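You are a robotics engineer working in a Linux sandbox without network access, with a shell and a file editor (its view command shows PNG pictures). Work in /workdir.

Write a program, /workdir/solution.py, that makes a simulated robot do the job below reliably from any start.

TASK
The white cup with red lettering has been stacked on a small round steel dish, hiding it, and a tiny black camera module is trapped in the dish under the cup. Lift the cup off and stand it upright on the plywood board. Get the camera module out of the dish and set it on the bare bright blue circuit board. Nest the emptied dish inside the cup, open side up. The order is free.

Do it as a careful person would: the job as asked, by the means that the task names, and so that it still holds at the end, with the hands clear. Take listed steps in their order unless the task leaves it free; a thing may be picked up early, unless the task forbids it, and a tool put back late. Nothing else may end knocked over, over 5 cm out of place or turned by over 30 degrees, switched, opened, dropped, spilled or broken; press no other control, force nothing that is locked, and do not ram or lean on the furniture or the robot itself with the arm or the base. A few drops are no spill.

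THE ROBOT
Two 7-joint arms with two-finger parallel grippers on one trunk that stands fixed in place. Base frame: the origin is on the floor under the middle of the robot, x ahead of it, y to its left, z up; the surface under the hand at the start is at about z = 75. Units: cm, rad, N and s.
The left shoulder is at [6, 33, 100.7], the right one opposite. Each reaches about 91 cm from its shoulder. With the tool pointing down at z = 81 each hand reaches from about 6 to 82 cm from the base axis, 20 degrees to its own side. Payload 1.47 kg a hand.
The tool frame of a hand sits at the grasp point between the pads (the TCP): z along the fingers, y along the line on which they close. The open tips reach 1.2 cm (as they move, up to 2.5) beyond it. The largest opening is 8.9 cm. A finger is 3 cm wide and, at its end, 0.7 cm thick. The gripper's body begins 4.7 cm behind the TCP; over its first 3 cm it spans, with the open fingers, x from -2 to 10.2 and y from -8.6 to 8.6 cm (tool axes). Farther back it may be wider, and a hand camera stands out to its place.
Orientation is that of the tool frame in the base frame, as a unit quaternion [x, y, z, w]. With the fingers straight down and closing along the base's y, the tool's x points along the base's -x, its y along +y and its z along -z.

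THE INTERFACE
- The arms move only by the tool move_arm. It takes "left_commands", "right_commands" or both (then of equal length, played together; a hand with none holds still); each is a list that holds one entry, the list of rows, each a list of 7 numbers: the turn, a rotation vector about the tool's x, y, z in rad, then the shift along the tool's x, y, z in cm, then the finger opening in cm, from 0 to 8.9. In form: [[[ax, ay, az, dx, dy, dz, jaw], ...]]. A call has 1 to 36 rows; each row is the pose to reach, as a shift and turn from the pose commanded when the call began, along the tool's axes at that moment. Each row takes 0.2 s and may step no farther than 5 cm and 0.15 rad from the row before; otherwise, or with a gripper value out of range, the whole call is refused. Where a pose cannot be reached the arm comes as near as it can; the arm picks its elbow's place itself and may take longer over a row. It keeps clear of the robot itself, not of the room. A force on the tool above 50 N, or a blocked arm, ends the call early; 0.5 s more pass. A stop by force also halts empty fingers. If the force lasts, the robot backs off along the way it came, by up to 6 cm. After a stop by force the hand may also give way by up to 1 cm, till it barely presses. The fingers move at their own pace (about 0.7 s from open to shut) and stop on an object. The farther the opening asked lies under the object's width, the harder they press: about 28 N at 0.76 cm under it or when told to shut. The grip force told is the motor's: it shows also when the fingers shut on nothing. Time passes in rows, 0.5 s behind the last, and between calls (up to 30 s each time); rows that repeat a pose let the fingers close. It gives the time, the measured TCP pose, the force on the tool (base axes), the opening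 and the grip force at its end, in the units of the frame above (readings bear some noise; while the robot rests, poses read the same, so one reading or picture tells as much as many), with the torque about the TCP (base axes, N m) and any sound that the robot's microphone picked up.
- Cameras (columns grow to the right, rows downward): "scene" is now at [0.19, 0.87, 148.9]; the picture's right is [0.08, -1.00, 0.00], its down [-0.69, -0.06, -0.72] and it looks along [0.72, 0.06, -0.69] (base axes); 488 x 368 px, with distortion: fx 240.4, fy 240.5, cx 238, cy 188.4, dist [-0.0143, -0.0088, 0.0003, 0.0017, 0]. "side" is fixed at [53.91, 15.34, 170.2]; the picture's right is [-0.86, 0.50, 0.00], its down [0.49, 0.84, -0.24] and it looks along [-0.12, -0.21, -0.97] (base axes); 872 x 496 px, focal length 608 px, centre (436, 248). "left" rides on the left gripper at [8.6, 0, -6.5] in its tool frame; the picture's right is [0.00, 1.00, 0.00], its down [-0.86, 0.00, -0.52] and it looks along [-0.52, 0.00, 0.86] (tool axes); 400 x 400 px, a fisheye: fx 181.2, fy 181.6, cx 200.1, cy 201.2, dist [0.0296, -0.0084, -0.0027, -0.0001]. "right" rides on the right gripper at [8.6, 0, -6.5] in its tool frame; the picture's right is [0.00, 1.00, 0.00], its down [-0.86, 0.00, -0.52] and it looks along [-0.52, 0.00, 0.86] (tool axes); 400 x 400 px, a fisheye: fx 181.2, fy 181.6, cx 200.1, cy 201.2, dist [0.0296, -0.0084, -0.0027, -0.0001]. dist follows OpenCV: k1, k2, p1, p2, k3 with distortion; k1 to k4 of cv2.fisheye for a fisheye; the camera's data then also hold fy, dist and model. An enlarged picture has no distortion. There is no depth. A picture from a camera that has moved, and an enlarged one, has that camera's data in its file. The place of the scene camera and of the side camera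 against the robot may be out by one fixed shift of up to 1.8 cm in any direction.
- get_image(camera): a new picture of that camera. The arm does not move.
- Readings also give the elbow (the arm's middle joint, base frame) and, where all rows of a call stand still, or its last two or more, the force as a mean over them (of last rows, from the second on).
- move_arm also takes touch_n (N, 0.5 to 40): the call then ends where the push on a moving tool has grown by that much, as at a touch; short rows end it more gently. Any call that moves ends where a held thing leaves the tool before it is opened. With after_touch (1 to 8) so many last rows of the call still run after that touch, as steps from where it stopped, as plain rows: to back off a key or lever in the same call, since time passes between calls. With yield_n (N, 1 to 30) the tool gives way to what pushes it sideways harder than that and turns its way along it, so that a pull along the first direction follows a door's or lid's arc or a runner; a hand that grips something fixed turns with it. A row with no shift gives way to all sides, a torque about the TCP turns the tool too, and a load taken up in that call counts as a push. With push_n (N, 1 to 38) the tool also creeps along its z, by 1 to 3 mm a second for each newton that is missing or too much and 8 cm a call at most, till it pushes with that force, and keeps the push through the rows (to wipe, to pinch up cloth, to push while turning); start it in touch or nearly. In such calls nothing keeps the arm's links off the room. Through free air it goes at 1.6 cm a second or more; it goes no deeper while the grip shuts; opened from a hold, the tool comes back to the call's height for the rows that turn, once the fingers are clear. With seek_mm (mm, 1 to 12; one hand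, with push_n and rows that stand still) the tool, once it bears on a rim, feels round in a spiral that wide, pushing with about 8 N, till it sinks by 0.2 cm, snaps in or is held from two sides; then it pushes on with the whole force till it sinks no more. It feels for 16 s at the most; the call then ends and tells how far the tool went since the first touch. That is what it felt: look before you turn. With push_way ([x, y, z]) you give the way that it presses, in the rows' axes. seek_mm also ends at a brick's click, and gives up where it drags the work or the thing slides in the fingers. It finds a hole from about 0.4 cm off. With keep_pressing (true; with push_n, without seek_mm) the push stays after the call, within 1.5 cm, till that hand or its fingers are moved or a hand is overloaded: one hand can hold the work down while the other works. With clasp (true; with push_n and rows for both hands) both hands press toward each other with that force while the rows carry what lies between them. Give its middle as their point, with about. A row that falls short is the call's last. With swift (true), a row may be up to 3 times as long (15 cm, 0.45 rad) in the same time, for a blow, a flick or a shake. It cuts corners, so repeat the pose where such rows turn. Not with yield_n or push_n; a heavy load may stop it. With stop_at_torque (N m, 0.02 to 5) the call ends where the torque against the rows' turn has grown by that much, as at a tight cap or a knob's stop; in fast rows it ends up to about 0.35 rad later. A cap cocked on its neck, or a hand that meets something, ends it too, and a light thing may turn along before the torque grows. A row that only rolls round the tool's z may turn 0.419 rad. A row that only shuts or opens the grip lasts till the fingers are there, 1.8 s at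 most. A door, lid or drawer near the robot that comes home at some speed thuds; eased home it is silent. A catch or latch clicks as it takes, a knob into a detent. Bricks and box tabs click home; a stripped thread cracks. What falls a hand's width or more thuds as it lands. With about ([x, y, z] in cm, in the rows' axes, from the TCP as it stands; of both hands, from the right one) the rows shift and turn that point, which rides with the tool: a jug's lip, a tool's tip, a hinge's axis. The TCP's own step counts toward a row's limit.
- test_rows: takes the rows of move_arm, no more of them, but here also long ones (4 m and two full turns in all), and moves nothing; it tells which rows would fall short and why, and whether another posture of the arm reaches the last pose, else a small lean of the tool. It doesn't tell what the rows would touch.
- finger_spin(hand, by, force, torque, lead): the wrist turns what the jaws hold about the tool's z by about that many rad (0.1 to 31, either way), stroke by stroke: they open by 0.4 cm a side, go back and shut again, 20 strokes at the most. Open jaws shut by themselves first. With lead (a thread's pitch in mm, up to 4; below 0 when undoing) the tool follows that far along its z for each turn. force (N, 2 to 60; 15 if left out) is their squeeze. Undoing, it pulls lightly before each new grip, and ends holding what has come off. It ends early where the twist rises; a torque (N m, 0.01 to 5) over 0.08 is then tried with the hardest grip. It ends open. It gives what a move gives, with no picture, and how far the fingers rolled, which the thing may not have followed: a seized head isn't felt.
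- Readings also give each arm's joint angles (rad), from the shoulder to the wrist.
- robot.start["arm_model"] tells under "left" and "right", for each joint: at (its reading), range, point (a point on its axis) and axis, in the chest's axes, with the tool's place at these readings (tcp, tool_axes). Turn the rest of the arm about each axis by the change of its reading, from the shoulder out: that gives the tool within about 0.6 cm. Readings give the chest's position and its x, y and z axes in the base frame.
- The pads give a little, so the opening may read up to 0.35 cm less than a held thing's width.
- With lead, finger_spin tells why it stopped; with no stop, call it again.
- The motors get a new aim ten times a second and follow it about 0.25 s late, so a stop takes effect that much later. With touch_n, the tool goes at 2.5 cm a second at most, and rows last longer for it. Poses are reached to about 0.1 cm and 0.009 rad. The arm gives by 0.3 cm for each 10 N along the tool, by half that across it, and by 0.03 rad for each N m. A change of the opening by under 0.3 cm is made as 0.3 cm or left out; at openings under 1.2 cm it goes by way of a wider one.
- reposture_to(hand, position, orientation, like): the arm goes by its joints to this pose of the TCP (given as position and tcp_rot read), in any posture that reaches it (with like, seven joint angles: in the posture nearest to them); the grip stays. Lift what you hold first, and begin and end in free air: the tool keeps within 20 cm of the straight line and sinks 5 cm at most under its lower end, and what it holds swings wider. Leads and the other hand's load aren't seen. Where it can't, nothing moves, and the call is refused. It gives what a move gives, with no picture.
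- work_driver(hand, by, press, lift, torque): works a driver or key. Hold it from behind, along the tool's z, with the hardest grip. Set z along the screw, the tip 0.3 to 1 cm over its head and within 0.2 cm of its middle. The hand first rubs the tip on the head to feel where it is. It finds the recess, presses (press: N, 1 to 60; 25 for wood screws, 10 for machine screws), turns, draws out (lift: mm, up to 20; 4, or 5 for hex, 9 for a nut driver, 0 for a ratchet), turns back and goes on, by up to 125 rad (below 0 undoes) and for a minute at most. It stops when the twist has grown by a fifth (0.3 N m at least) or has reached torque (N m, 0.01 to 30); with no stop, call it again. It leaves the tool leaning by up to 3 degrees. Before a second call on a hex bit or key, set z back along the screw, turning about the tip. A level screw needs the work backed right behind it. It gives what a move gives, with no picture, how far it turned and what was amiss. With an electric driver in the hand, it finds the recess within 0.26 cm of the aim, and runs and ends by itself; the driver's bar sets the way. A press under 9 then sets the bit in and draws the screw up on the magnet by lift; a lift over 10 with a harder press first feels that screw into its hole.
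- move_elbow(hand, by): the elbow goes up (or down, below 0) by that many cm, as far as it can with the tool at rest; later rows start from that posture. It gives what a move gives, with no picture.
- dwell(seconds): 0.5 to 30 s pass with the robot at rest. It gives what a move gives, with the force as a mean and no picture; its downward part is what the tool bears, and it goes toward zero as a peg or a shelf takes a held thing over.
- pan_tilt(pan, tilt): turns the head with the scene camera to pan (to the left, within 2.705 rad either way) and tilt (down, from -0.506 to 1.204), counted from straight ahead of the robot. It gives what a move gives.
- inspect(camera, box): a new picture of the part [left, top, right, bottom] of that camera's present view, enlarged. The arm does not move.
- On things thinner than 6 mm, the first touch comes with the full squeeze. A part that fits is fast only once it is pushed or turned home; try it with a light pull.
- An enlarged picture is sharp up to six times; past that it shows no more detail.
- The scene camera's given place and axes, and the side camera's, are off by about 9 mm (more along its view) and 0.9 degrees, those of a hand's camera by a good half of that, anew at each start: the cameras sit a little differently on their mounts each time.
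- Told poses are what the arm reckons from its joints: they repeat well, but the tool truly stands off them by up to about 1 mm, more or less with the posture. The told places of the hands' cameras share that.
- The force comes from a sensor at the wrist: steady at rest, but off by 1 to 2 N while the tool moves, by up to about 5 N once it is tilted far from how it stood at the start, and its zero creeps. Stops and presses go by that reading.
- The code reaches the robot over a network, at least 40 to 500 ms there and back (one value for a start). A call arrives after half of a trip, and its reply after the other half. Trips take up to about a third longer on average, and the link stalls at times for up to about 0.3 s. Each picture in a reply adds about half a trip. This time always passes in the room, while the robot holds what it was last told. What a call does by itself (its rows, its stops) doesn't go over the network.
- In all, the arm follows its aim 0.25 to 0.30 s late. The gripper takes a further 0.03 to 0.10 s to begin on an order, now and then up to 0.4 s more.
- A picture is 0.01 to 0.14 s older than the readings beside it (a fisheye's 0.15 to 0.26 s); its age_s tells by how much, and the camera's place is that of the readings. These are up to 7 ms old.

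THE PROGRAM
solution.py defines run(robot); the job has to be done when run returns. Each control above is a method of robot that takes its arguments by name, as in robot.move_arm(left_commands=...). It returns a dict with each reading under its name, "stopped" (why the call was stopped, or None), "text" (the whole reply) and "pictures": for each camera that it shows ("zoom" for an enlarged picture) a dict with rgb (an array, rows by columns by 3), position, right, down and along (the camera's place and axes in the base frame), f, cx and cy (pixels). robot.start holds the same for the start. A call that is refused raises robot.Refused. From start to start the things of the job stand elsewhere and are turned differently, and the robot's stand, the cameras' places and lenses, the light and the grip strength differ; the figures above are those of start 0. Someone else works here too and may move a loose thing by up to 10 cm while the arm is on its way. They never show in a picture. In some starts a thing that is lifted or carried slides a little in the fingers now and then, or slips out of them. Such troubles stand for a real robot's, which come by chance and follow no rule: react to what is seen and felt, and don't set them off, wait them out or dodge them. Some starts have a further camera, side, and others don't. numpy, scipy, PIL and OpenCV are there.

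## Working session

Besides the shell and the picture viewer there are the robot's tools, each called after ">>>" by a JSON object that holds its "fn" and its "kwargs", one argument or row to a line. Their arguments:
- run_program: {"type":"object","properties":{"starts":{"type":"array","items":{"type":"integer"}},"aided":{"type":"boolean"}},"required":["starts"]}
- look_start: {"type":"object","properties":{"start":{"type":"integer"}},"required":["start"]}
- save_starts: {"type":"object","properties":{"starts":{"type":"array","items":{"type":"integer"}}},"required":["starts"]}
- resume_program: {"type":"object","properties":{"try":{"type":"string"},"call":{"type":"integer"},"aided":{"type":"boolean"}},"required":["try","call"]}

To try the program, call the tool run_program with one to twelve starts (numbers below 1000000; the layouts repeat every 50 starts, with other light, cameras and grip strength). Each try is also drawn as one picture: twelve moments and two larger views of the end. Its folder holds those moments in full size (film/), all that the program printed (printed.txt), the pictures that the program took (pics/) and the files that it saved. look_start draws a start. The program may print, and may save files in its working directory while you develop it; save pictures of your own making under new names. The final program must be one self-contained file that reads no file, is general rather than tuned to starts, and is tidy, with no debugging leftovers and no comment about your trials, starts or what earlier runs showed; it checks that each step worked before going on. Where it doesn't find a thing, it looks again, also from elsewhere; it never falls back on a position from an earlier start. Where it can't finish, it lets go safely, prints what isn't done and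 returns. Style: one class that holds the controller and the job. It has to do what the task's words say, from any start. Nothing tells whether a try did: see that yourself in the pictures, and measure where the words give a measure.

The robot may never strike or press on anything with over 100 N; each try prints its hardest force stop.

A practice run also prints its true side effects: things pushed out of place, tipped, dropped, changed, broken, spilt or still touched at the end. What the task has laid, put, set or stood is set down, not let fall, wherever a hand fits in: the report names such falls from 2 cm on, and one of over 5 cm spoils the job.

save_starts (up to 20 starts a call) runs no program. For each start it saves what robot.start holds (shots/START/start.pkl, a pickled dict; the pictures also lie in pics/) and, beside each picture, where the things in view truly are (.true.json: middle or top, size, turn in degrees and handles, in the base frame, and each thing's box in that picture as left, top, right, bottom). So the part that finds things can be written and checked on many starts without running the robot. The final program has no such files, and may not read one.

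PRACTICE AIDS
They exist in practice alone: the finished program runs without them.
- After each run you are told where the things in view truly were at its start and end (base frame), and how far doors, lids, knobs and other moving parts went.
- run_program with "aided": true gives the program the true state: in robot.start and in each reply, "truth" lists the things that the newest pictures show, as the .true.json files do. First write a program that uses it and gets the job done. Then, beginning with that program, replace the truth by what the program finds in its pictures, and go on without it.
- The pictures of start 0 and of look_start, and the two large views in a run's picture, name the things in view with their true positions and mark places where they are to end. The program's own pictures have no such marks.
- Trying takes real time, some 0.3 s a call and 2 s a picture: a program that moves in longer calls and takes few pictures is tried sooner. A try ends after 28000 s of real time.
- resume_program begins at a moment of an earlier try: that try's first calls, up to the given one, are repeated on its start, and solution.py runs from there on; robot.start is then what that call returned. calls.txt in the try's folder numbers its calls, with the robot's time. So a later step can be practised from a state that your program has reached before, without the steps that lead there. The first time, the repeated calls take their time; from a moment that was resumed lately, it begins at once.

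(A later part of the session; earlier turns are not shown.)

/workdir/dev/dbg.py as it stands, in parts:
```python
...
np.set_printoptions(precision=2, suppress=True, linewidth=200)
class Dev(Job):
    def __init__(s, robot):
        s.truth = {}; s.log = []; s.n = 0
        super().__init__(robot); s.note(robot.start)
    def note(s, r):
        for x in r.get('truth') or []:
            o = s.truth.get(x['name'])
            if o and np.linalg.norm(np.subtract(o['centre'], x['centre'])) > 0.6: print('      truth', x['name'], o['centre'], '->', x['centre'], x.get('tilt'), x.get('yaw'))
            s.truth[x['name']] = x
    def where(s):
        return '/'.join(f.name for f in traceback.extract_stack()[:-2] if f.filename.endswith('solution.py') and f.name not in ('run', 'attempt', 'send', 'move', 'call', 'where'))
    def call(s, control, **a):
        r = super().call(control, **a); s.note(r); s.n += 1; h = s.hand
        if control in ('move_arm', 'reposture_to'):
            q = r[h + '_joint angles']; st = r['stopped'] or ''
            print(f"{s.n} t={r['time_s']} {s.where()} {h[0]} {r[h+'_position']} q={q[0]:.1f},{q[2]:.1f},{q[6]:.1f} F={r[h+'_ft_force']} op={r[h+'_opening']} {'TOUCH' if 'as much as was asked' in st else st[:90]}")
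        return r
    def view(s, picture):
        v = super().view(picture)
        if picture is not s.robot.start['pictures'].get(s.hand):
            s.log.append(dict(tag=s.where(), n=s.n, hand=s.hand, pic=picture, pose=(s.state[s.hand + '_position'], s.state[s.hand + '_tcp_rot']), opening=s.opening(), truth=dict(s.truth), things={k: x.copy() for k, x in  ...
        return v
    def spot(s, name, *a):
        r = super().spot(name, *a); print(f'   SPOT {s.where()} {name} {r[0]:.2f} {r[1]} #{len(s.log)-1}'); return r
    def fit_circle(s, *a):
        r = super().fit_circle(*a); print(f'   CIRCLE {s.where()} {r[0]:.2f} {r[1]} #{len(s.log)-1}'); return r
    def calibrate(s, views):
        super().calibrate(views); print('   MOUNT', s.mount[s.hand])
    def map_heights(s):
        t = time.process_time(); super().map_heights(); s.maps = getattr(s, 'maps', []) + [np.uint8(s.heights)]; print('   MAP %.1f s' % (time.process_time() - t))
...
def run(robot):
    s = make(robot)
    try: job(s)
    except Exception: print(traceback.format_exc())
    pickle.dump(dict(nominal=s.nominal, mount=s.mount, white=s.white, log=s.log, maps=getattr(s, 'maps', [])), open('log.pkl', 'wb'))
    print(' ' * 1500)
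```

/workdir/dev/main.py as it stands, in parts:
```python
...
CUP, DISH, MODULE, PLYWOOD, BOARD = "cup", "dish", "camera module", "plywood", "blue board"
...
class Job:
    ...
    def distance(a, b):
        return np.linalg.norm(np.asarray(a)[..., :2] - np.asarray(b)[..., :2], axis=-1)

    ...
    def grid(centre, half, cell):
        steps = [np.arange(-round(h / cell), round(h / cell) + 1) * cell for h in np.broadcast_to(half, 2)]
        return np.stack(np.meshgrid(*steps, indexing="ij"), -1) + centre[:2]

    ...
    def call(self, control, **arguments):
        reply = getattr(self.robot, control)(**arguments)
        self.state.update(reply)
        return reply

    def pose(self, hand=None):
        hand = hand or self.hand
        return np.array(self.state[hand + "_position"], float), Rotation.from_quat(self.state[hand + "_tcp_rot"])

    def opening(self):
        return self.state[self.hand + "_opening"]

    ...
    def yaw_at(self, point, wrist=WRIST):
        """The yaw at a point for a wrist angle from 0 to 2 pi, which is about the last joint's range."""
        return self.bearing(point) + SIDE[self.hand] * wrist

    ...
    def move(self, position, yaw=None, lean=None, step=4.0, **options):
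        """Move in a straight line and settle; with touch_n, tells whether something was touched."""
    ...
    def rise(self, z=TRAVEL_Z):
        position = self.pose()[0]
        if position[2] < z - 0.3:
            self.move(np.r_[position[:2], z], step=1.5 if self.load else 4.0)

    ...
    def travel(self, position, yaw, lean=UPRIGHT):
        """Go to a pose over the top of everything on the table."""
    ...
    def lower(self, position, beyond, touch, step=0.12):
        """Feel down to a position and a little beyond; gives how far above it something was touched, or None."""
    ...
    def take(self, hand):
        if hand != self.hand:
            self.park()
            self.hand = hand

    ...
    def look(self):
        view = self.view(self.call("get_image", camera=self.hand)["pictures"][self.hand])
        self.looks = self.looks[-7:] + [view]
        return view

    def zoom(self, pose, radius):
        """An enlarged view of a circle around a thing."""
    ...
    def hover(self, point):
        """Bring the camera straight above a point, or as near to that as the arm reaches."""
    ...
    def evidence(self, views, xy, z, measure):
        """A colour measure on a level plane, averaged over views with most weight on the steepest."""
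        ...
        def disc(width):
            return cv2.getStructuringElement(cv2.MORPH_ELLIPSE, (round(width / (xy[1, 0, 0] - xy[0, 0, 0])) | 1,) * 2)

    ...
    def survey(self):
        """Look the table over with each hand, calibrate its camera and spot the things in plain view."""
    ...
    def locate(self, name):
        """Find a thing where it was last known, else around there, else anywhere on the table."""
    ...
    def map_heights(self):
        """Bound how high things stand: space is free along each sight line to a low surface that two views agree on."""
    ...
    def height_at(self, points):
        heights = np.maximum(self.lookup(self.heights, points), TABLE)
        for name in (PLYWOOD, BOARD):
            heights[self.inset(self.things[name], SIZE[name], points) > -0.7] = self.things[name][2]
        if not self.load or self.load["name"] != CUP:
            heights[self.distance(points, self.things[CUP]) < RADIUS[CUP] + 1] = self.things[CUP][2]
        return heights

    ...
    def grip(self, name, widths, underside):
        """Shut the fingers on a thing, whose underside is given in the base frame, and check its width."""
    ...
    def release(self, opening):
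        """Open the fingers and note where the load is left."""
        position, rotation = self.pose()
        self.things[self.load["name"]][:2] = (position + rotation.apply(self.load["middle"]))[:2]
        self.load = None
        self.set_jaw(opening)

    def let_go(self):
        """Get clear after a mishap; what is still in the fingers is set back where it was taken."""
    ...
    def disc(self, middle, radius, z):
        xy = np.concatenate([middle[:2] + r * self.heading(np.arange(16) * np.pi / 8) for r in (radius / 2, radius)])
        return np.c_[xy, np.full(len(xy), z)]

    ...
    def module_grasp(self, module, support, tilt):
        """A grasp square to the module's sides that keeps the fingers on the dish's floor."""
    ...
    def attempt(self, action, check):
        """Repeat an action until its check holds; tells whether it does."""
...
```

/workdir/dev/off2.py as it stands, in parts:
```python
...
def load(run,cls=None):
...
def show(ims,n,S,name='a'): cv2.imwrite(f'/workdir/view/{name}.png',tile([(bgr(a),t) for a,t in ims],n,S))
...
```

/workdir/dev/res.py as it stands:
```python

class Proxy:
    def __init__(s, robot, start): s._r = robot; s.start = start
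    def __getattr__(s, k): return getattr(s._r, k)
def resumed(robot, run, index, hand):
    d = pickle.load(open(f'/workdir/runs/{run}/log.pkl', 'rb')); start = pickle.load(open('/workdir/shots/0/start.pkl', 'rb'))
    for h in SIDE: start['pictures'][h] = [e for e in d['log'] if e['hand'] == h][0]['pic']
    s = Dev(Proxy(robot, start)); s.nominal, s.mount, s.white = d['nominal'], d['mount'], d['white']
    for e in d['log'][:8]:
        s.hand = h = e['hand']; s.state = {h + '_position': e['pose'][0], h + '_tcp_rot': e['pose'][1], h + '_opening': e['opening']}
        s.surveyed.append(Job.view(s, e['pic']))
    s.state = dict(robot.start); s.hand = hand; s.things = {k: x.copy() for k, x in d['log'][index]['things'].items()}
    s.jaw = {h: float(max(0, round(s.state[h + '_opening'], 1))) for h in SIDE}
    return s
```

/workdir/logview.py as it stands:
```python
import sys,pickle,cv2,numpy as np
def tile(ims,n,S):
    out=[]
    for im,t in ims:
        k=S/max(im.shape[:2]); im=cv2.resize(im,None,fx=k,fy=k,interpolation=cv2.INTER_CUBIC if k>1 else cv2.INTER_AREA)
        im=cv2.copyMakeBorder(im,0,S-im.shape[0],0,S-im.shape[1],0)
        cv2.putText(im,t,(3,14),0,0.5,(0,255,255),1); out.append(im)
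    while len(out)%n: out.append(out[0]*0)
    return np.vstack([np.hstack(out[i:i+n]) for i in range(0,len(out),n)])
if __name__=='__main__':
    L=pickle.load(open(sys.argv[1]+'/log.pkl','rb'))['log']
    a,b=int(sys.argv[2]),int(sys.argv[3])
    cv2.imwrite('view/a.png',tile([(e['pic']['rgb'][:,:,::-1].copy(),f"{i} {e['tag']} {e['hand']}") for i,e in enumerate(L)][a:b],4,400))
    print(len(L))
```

```bash
cd /workdir; sed -n 1,48p runs/017_start102/printed.txt | cut -c1-150
```

```text
1 t=168.6 job/nest_dish/locate/sight/hover/travel l [33.16, 35.69, 95.0] q=0.2,-0.2,-0.9 F=[0.0, 0.0, -0.1] op=2.19 
   SPOT job/nest_dish/locate/sight cup 1.00 [38.67 28.8  86.2   0.  ] #0
   CIRCLE job/nest_dish/locate/measure 1.00 [38.69 28.77 86.37  0.  ] #1
4 t=171.3 job/nest_dish/locate/sight/hover/travel l [41.17, 20.83, 95.0] q=0.4,-0.1,-0.9 F=[0.0, 0.0, 0.2] op=2.19 
5 t=172.6 job/nest_dish/locate/sight/hover/travel/settle l [41.04, 20.82, 95.0] q=0.4,-0.1,-0.9 F=[0.1, -0.3, 0.1] op=2.19 
   SPOT job/nest_dish/locate/sight dish 0.59 [39.14 11.14 75.2   0.  ] #2
7 t=174.3 job/nest_dish/locate/measure/hover/travel l [37.31, 19.8, 95.03] q=0.5,-0.0,-1.0 F=[0.0, -0.3, -0.3] op=2.19 
   CIRCLE job/nest_dish/locate/measure 0.97 [38.99 11.45 72.32  0.  ] #3
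   CIRCLE job/nest_dish/locate/measure 0.86 [38.96 11.42 76.41  0.  ] #3
   MAP 0.8 s
9 t=179.9 job/nest_dish/turn_dish_over/travel l [39.58, 12.23, 95.03] q=0.5,-0.4,-2.5 F=[0.1, -0.1, 0.0] op=7.56 
10 t=181.8 job/nest_dish/turn_dish_over/travel/settle l [39.56, 12.16, 79.46] q=0.4,-0.4,-2.8 F=[0.3, -0.3, 0.2] op=7.56 
11 t=183.5 job/nest_dish/turn_dish_over/lower l [39.6, 12.21, 78.08] q=0.4,-0.3,-2.8 F=[0.0, -0.5, 0.0] op=7.56 
12 t=186.1 job/nest_dish/turn_dish_over/lower l [39.65, 12.19, 77.24] q=0.4,-0.3,-2.8 F=[0.2, -0.2, 0.5] op=7.56 TOUCH
13 t=187.3 job/nest_dish/turn_dish_over/grip/set_jaw l [39.7, 12.17, 77.42] q=0.4,-0.3,-2.8 F=[1.0, -0.5, 5.2] op=6.39 
      truth steel parts dish [39.0, 11.4, 75.7] -> [38.7, 11.3, 76.9] 179 1.0
14 t=189.0 job/nest_dish/turn_dish_over l [39.51, 12.19, 79.41] q=0.4,-0.3,-2.8 F=[0.0, -0.3, -0.2] op=5.79 
      truth steel parts dish [38.7, 11.3, 76.9] -> [39.1, 11.5, 78.6] 149 -3.0
15 t=191.1 job/nest_dish/turn_dish_over l [38.87, 11.23, 81.29] q=0.7,-0.4,-2.4 F=[0.2, -0.5, -0.2] op=5.79 
      truth steel parts dish [39.1, 11.5, 78.6] -> [39.1, 11.6, 79.2] 120 -17.0
16 t=193.3 job/nest_dish/turn_dish_over l [38.1, 10.44, 81.45] q=0.9,-0.3,-1.7 F=[0.0, -0.2, -0.1] op=5.79 
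17 t=195.3 job/nest_dish/turn_dish_over l [37.57, 9.83, 80.42] q=1.1,-0.2,-0.8 F=[-0.1, 0.2, 0.0] op=5.79 
18 t=196.7 job/nest_dish/turn_dish_over/lower l [37.58, 9.8, 79.98] q=1.1,-0.2,-0.8 F=[-0.1, -0.1, -0.4] op=5.79 
19 t=198.8 job/nest_dish/turn_dish_over/lower l [37.59, 9.85, 79.41] q=1.1,-0.2,-0.8 F=[-0.6, -0.3, 0.7] op=5.79 TOUCH
      truth steel parts dish [39.2, 11.8, 78.3] -> [35.8, 9.6, 75.7] 0 -107.0
20 t=200.1 job/nest_dish/turn_dish_over/release/set_jaw l [37.59, 9.85, 79.41] q=1.1,-0.2,-0.8 F=[-0.2, 0.0, -0.1] op=7.95 
21 t=202.4 job/nest_dish/turn_dish_over l [37.55, 9.82, 85.43] q=1.1,-0.2,-0.9 F=[-0.3, 0.0, -0.1] op=7.95 
22 t=204.1 job/nest_dish/turn_dish_over/travel/rise l [37.56, 9.87, 95.02] q=1.1,-0.2,-1.1 F=[0.0, -0.2, 0.0] op=7.95 
23 t=206.3 job/nest_dish/turn_dish_over/travel l [38.2, 10.46, 95.03] q=1.1,-0.4,-1.6 F=[-0.4, 0.3, 0.1] op=7.95 
24 t=209.8 job/nest_dish/locate/sight/hover/travel l [33.25, 35.71, 94.88] q=0.4,-0.5,-0.7 F=[-0.2, -0.4, 0.1] op=2.19 
25 t=211.1 job/nest_dish/locate/sight/hover/travel/settle l [33.27, 35.73, 94.98] q=0.4,-0.5,-0.7 F=[-0.2, -0.4, 0.3] op=2.19 
   SPOT job/nest_dish/locate/sight cup 1.00 [38.69 28.77 86.2   0.  ] #4
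   CIRCLE job/nest_dish/locate/measure 1.00 [38.72 28.76 86.35  0.  ] #5
28 t=213.8 job/nest_dish/locate/sight/hover/travel l [36.49, 19.05, 95.06] q=0.8,-0.3,-0.8 F=[-0.2, -0.2, 0.1] op=2.19 
   SPOT job/nest_dish/locate/sight dish 0.98 [35.83  9.65 76.4   0.  ] #6
   CIRCLE job/nest_dish/locate/measure 0.83 [35.79  9.73 76.64  0.  ] #7
   MAP 0.9 s
31 t=217.0 job/nest_dish/travel l [33.14, 9.44, 94.9] q=0.9,-0.2,-0.7 F=[-0.1, -0.3, -0.2] op=2.19 
32 t=218.9 job/nest_dish/travel/settle l [33.09, 9.43, 80.4] q=0.9,-0.2,-0.7 F=[-0.2, 0.1, 0.3] op=2.19 
   SPOT job/nest_dish/approaches/still_there dish 0.92 [35.7   9.64 76.4   0.  ] #8
34 t=220.9 job/nest_dish/lower l [33.13, 9.36, 78.87] q=0.9,-0.2,-0.7 F=[-0.3, -0.3, 0.0] op=2.19 
35 t=223.7 job/nest_dish/lower l [33.15, 9.35, 77.94] q=0.9,-0.2,-0.7 F=[-0.6, -0.1, 0.3] op=2.19 TOUCH
36 t=224.9 job/nest_dish l [33.15, 9.34, 77.94] q=0.9,-0.2,-0.7 F=[-0.2, -0.1, -0.1] op=2.19 
37 t=226.2 job/nest_dish/grip/set_jaw l [33.19, 9.3, 78.19] q=0.9,-0.2,-0.7 F=[0.2, 0.0, 3.2] op=0.96 
      truth steel parts dish [35.9, 9.6, 75.8] -> [35.6, 9.7, 78.5] 21 -106.0
38 t=228.8 job/nest_dish/carry l [33.15, 9.41, 81.78] q=0.9,-0.2,-0.7 F=[-0.3, -0.2, -0.3] op=0.69 
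      truth steel parts dish [35.6, 9.7, 78.5] -> [36.5, 15.8, 78.7] 21 -75.0
39 t=230.9 job/nest_dish/carry l [34.54, 14.32, 81.99] q=0.8,-0.2,-0.3 F=[0.0, -0.5, 0.0] op=0.69 
```

View /workdir/runs/017_start102/film.png

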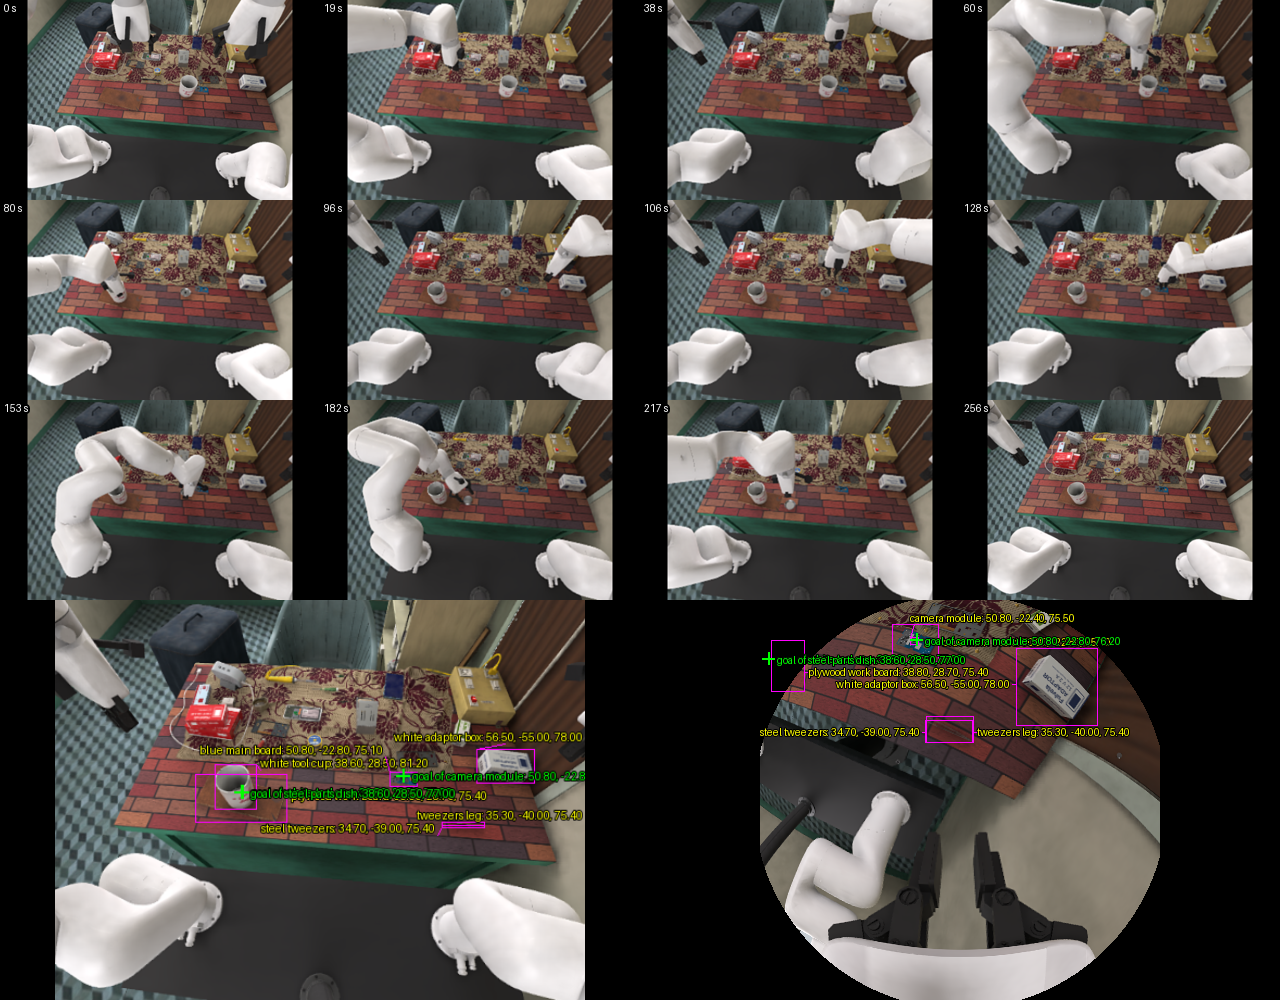

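```bash
cd /workdir; python3 - <<'E'
p='dev/dbg.py'; s=open(p).read()
s=s.replace('''class Dev(Job):''','''import builtins
LOG = open('log.txt', 'w')
def print(*a):
    builtins.print(*a, file=LOG, flush=True)
    if str(a[0])[:4] in ('Done', 'Not ', 'Trou', 'Stop', 'Trac', 'Whil', 'NOTE'): builtins.print(*a)
class Dev(Job):
    drops = ()
    def send(s, rows, **o):
        if s.load:
            s.load['calls'] = s.load.get('calls', 0) + 1
            if s.drops and s.drops[0] == (s.load['name'], s.load['calls']):
                s.drops = s.drops[1:]; k = max(1, len(rows) // 2); wide = s.opening() + 1.0
                rr = [[float(v) for v in r] + [0 if i < k else wide] for i, r in enumerate(rows[:k + 3])]
                print('NOTE drop', s.load['name'], s.where())
                s.call('move_arm', **{s.hand + '_commands': [rr]})
                s.call('move_arm', **{s.hand + '_commands': [[[0, 0, 0, 0, 0, -2.5, wide]] * 2]})
                rows, o = [np.zeros(6)] * 2, {}
        return super().send(rows, **o)''')
s=s.replace("    print(' ' * 1500)\n","")
open(p,'w').write(s)
E
grep -nE "set_module/(locate|grip)" runs/016_start708/printed.txt | cut -c1-110 | head; cat > dev/x1.py <<'E'
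def make(robot): return resumed(robot, '016_start708', 18, 'left')
def job(s):
    s.drops = [(MODULE, 2)] * 5
    print(s.attempt(s.set_module, s.check_module))
    print('NOTE', s.truth['camera module'])
E
cat dev/main.py dev/dbg.py dev/res.py dev/x1.py > solution.py
```

```text
49:51 t=108.2 set_module/locate/sight/hover/travel l [54.79, 3.06, 94.98] q=0.7,-0.1,-0.9 F=[0.1, 0.2, 0.2] op
50:   SPOT set_module/locate/sight blue board 0.58 [56.05 -5.35 75.3   0.16] #18
51:   SPOT set_module/locate/measure blue board 0.65 [56.05 -5.24 75.3   0.16] #19
52:54 t=112.0 set_module/locate/locate/sight/hover/travel l [43.13, -8.64, 94.96] q=0.9,-0.0,-0.9 F=[-0.1, 0.4
53:   SPOT set_module/locate/locate/sight dish 0.97 [ 41.9  -16.82  76.4    0.  ] #20
54:   CIRCLE set_module/locate/locate/measure 0.86 [ 41.79 -16.79  76.6    0.  ] #21
55:   SPOT set_module/locate/sight camera module 0.80 [ 41.79 -16.84  76.1    0.05] #22
56:   SPOT set_module/locate/measure camera module 0.90 [ 41.76 -16.82  76.1    0.  ] #23
64:65 t=128.6 set_module/grip/set_jaw l [41.74, -16.79, 78.04] q=1.0,-0.0,-0.6 F=[0.2, 0.3, 0.2] op=1.2 
```

>>> {"fn": "resume_program", "kwargs": {
  "try": "016_start708",
  "call": 50,
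  "aided": true
}}

```text
start 708: the program ran to its end; ended at 343 s after 153 calls; force stops 0; side effects: none; picture: runs/018_start708/film.png
truly, at the start (base frame, cm): white tool cup middle [41.8, -17.0, 81.7], turned 90.0 degrees; plywood work board middle [36.1, 30.1, 75.4], turned -78.0 degrees; blue main board middle [56.1, -5.5, 75.1], turned -82.0 degrees; black board brush middle [50.5, 6.5, 75.8], turned 87.0 degrees; pale phone mid-frame middle [54.0, -33.0, 75.3], turned 95.0 degrees; solder reel middle [59.0, 2.5, 76.3], turned 90.0 degrees; red screwdriver middle [52.5, 22.5, 75.6], turned 160.0 degrees; tweezers leg middle [30.3, -45.0, 75.4], turned to -0.0 degrees (shut 0.0, open 5.0); steel tweezers middle [29.7, -44.0, 75.4], turned 90.0 degrees; iron stand middle [73.3, -15.3, 79.2], turned 90.0 degrees
truly, at the end (base frame, cm): white tool cup middle [36.0, 30.2, 81.2], turned 139.0 degrees; plywood work board middle [36.1, 30.1, 75.4], turned -78.0 degrees; camera module middle [46.5, -3.3, 75.4], turned 146.0 degrees; blue main board middle [56.1, -5.5, 75.1], turned -82.0 degrees; steel parts dish middle [41.8, -17.0, 75.7], turned 90.0 degrees; black board brush middle [50.4, 6.5, 75.8], turned 87.0 degrees; solder reel middle [59.0, 2.5, 76.3], turned 90.0 degrees; red screwdriver middle [52.5, 22.5, 75.6], turned 160.0 degrees; dark phone mid-frame middle [64.0, 19.5, 75.3], turned 82.0 degrees; small green sensor board middle [72.2, 11.2, 75.7], turned 100.0 degrees; phone battery middle [72.6, 5.6, 75.4], turned 88.0 degrees; opened white phone middle [72.8, 8.4, 75.3], turned 86.0 degrees; flux tin middle [75.1, 25.2, 76.7], turned 90.0 degrees; red glue box middle [62.5, 41.0, 81.0], turned 95.0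 degrees; tweezers leg middle [30.3, -45.0, 75.4], turned to -0.0 degrees (shut 0.0, open 5.0); steel tweezers middle [29.7, -44.0, 75.4], turned 90.0 degrees
truly, parts that move: tweezers leg turns from 0 (shut) to 5 (open) degrees: -0 at the start, -0 to -0 on the way, -0 at the end
NOTE drop camera module job/set_module/carry
Trouble: the camera module is not in the fingers.
NOTE drop camera module job/set_module/carry
Trouble: the camera module is not in the fingers.
Trouble: the fingers missed the camera module.
Trouble: the fingers missed the camera module.
Trouble: the fingers missed the camera module.
Trouble: the fingers missed the camera module.
Trouble: the fingers missed the camera module.
Trouble: the fingers missed the camera module.
NOTE {'name': 'camera module', 'centre': [46.5, -3.3, 75.4], 'size': [1.2, 1.2, 0.8], 'yaw': 146.0, 'tilt': 0, 'foot_top_z': [75.0, 75.7]}
```

```bash
cd /workdir; grep -E "truth|NOTE|Trouble|module [0-9]|grip" $(ls -d runs/*_start708 | tail -1)/log.txt | cut -c1-150
```

```text
   SPOT job/set_module/locate/sight camera module 0.79 [ 41.73 -16.83  76.1    0.05] #4
   SPOT job/set_module/locate/measure camera module 0.90 [ 41.78 -16.8   76.1    0.  ] #5
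15 t=127.8 job/set_module/grip/set_jaw l [41.8, -16.79, 78.05] q=1.0,-0.0,-0.6 F=[-0.1, 0.1, 0.1] op=1.2 
      truth camera module [41.8, -17.0, 75.8] -> [41.7, -17.0, 77.6] 0 90.0
NOTE drop camera module job/set_module/carry
      truth camera module [41.7, -17.0, 77.6] -> [50.0, -10.5, 75.4] 0 136.0
Trouble: the camera module is not in the fingers.
   SPOT job/check_module/locate/sight camera module 0.84 [ 50.07 -10.31  76.1    0.79] #10
   SPOT job/check_module/locate/measure camera module 0.83 [ 50.   -10.31  76.1    0.84] #11
   SPOT job/set_module/locate/sight camera module 0.82 [ 50.   -10.31  76.1    0.79] #14
   SPOT job/set_module/locate/measure camera module 0.83 [ 50.   -10.31  76.1    0.84] #15
41 t=167.7 job/set_module/grip/set_jaw l [50.06, -10.34, 77.67] q=0.9,-0.2,-0.1 F=[0.3, -0.2, -0.1] op=1.2 
      truth camera module [50.1, -10.4, 75.4] -> [50.1, -10.4, 77.2] 0 137.0
NOTE drop camera module job/set_module/carry
      truth camera module [50.1, -10.4, 77.2] -> [50.0, -10.4, 75.4] 0 145.0
Trouble: the camera module is not in the fingers.
   SPOT job/set_module/locate/sight camera module 0.80 [ 49.96 -10.2   76.1    0.94] #18
   SPOT job/set_module/locate/measure camera module 0.82 [ 49.96 -10.23  76.1    0.94] #19
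      truth camera module [50.0, -10.4, 75.4] -> [46.5, -3.3, 75.4] 0 146.0
59 t=198.4 job/set_module/grip/set_jaw l [50.0, -10.27, 77.66] q=0.9,-0.2,0.1 F=[0.2, -0.2, 0.2] op=0.0 
60 t=200.1 job/set_module/grip/set_jaw l [50.0, -10.27, 77.66] q=0.9,-0.2,0.1 F=[0.1, 0.0, 0.1] op=2.2 
Trouble: the fingers missed the camera module.
   SPOT job/set_module/locate/sight camera module 0.25 [46.66 -4.67 76.1   1.41] #22
   SPOT job/set_module/locate/sight camera module 0.29 [ 64.57 -13.86  76.1    1.26] #23
   SPOT job/set_module/locate/sight camera module 0.40 [50.1   0.37 76.1   1.2 ] #24
   SPOT job/set_module/locate/measure camera module 0.40 [50.08  0.39 76.1   1.2 ] #25
   SPOT job/set_module/locate/sight camera module 0.26 [36.57 -0.76 76.1   1.36] #26
   SPOT job/set_module/locate/sight camera module 0.22 [36.46 -9.47 76.1   1.52] #27
   SPOT job/set_module/locate/sight camera module 0.00 [ 46.14 -25.39  76.1    0.  ] #28
   SPOT job/set_module/locate/sight camera module 0.00 [ 60.36 -16.83  76.1    0.  ] #29
   SPOT job/set_module/locate/sight camera module 0.19 [58.98 -6.18 76.1   0.31] #30
   SPOT job/set_module/locate/sight camera module 0.43 [50.65  9.9  76.1   0.37] #31
   SPOT job/set_module/locate/measure camera module 0.43 [50.49  9.93 76.1   0.42] #32
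92 t=247.6 job/set_module/grip/set_jaw l [50.55, 9.94, 79.24] q=0.6,-0.1,-0.7 F=[-0.1, -0.1, 0.5] op=0.0 
93 t=249.1 job/set_module/grip/set_jaw l [50.55, 9.94, 79.24] q=0.6,-0.1,-0.7 F=[0.0, -0.1, 0.6] op=2.2 
Trouble: the fingers missed the camera module.
   SPOT job/set_module/locate/sight camera module 0.43 [50.44  9.93 76.1   0.42] #35
   SPOT job/set_module/locate/measure camera module 0.44 [50.41  9.95 76.1   0.42] #36
106 t=269.5 job/set_module/grip/set_jaw l [50.51, 9.98, 79.24] q=0.6,-0.1,-0.7 F=[0.4, 0.2, 0.6] op=0.0 
107 t=271.0 job/set_module/grip/set_jaw l [50.51, 9.98, 79.24] q=0.6,-0.1,-0.7 F=[0.4, 0.2, 0.6] op=2.2 
Trouble: the fingers missed the camera module.
   SPOT job/set_module/locate/sight camera module 0.44 [50.41  9.9  76.1   0.42] #39
   SPOT job/set_module/locate/measure camera module 0.45 [50.41  9.92 76.1   0.42] #40
122 t=294.2 job/set_module/grip/set_jaw l [50.45, 9.92, 79.24] q=0.6,-0.1,-0.7 F=[0.1, 0.3, 0.2] op=0.0 
123 t=295.7 job/set_module/grip/set_jaw l [50.45, 9.92, 79.24] q=0.6,-0.1,-0.7 F=[-0.1, 0.1, 0.3] op=2.2 
Trouble: the fingers missed the camera module.
   SPOT job/set_module/locate/sight camera module 0.44 [50.41  9.87 76.1   0.42] #43
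   SPOT job/set_module/locate/measure camera module 0.44 [50.41  9.87 76.1   0.42] #44
137 t=317.5 job/set_module/grip/set_jaw l [50.34, 9.9, 79.26] q=0.5,-0.1,-0.7 F=[0.1, -0.1, 0.0] op=0.0 
138 t=319.2 job/set_module/grip/set_jaw l [50.34, 9.9, 79.26] q=0.5,-0.1,-0.7 F=[0.0, -0.1, 0.0] op=2.2 
Trouble: the fingers missed the camera module.
   SPOT job/set_module/locate/sight camera module 0.43 [50.47  9.87 76.1   0.42] #47
   SPOT job/set_module/locate/measure camera module 0.44 [50.47  9.89 76.1   0.42] #48
151 t=339.4 job/set_module/grip/set_jaw l [50.55, 9.91, 79.23] q=0.5,-0.0,-0.7 F=[0.5, -0.1, 0.0] op=0.0 
152 t=340.9 job/set_module/grip/set_jaw l [50.55, 9.91, 79.24] q=0.5,-0.0,-0.7 F=[0.5, -0.2, 0.3] op=2.2 
Trouble: the fingers missed the camera module.
NOTE {'name': 'camera module', 'centre': [46.5, -3.3, 75.4], 'size': [1.2, 1.2, 0.8], 'yaw': 146.0, 'tilt': 0, 'foot_top_z': [75.0, 75.7]}
```

```bash
cd /workdir; grep -B4 -A5 "46.5, -3.3" runs/018_start708/log.txt | head -12 | cut -c1-140; cat > t9.py <<'E'
import sys; sys.path.insert(0,'dev')
from off2 import *
s,V=load('018_start708'); s0,V0=load('016_start708'); s.surveyed=s0.surveyed
ims=[]
for i in (22,24,26,32):
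    v=V[i]; s.things=v['things']; c={22:(50,-10.3),24:(52.8,-1.7),26:(42.7,-5),32:(50.5,9.9)}[i]
    xy=s.grid(np.array(c),8.5,0.055)
    rgb=np.dstack([np.exp(s.evidence([v],xy,76.1,lambda c:c[...,k]))*130 for k in range(3)])
    now=s.evidence([v],xy,76.1,s.black); before=s.evidence(s.surveyed,xy,75.2,s.black)
    rb=np.dstack([np.exp(s.evidence(s.surveyed,xy,75.2,lambda c:c[...,k]))*130 for k in range(3)])
    ims+=[(rgb,str(i)),(now*255,'now'),(rb,'survey'),(before*255,'before')]
show(ims,4,310)
E
python3 t9.py
```

```text
   SPOT job/set_module/locate/sight camera module 0.80 [ 49.96 -10.2   76.1    0.94] #18
   SPOT job/set_module/locate/measure camera module 0.82 [ 49.96 -10.23  76.1    0.94] #19
   MAP 1.1 s
54 t=188.7 job/set_module/travel l [49.96, -10.18, 94.98] q=0.9,-0.2,0.1 F=[0.1, -0.2, 0.1] op=2.2 
      truth camera module [50.0, -10.4, 75.4] -> [46.5, -3.3, 75.4] 0 146.0
55 t=190.8 job/set_module/travel/settle l [50.02, -10.25, 79.72] q=0.9,-0.2,0.1 F=[0.1, -0.1, 0.3] op=2.2 
56 t=192.7 job/set_module/lower l [49.95, -10.2, 78.28] q=0.9,-0.2,0.1 F=[0.1, -0.1, 0.0] op=2.2 
57 t=195.2 job/set_module/lower l [49.99, -10.27, 77.57] q=0.9,-0.2,0.1 F=[0.1, 0.0, 0.5] op=2.2 TOUCH
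58 t=196.7 job/set_module l [50.0, -10.27, 77.66] q=0.9,-0.2,0.1 F=[0.2, -0.1, 0.2] op=2.2 
59 t=198.4 job/set_module/grip/set_jaw l [50.0, -10.27, 77.66] q=0.9,-0.2,0.1 F=[0.2, -0.2, 0.2] op=0.0 
--
152 t=340.9 job/set_module/grip/set_jaw l [50.55, 9.91, 79.24] q=0.5,-0.0,-0.7 F=[0.5, -0.2, 0.3] op=2.2 
```

View /workdir/view/a.png

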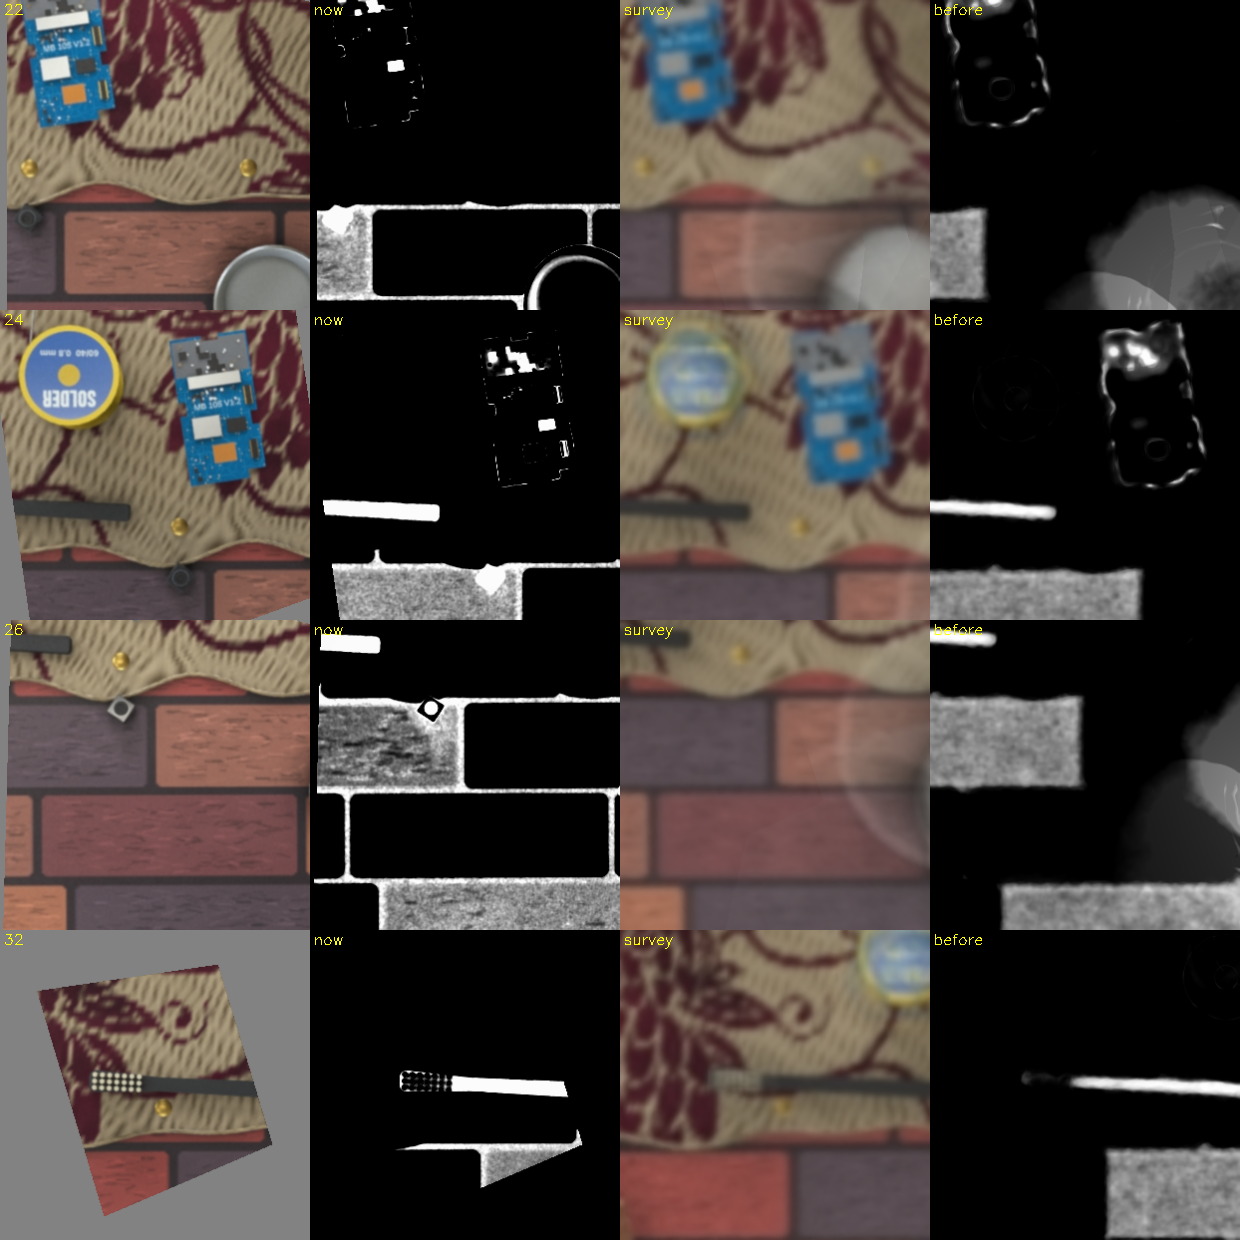

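```bash
cd /workdir; cat > dev/x2.py <<'E'
def job(s):
    rng = np.random.default_rng(int(abs(s.state['right_position'][0]) * 1000))
    s.survey(); s.attempt(s.stand_cup, s.check_cup)
    s.take('right'); s.jaw['right'] = 2.2; s.locate(DISH); s.map_heights(); D = s.things[DISH].copy()
    def true():
        t = s.truth['camera module']; return np.r_[t['centre'][:2], t['foot_top_z'][1], np.radians(t['yaw'])], t
    for k in range(9):
        try:
            m, t = true(); s.things[MODULE] = m
            for off in (rng.uniform(-5, 5, 2), rng.uniform(-5, 5, 2), np.zeros(2)):
                place = m + np.r_[off, 0, 0]; s.hover(place)
                s.zoom(place, 8); s.log[-1].update(tag='S', place=place)
            m, t = true(); s.things[MODULE] = m
            s.zoom(m, 2.6); s.log[-1].update(tag='M', place=m)
            print('NOTE', t['centre'], t['tilt']) if t['tilt'] > 5 else None
            grasp, yaw, lean = s.module_grasp(m, t['foot_top_z'][0], 0)
            s.travel(grasp + [0, 0, 2.2], yaw, lean); s.lower(grasp, 0.6, 2); s.move(s.pose()[0] + [0, 0, 0.1])
            s.grip(MODULE, (0.55, 1.8), s.disc(m, 0.9, 75))
            while True:
                p = D[:2] + rng.uniform([-12, -14], [22, 22])
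                if s.distance(p, D) > 6 and s.distance(p, s.things[CUP]) > 16 and s.height_at(s.grid(p, 6, 1).reshape(-1, 2)).max() < 80: break
            s.travel(np.r_[p, 77.5 + rng.choice([1.5, 2.5, 4, 7])], s.yaw_at(p, rng.uniform(2, 4)), rng.uniform(-0.3, 0.3, 2))
            s.release(2.2); s.rise(); s.look()
        except RuntimeError as e:
            print('Trouble', e); s.let_go(); s.look()
E
cat dev/main.py dev/dbg.py dev/x2.py > solution.py
```

```text
(no output)
```

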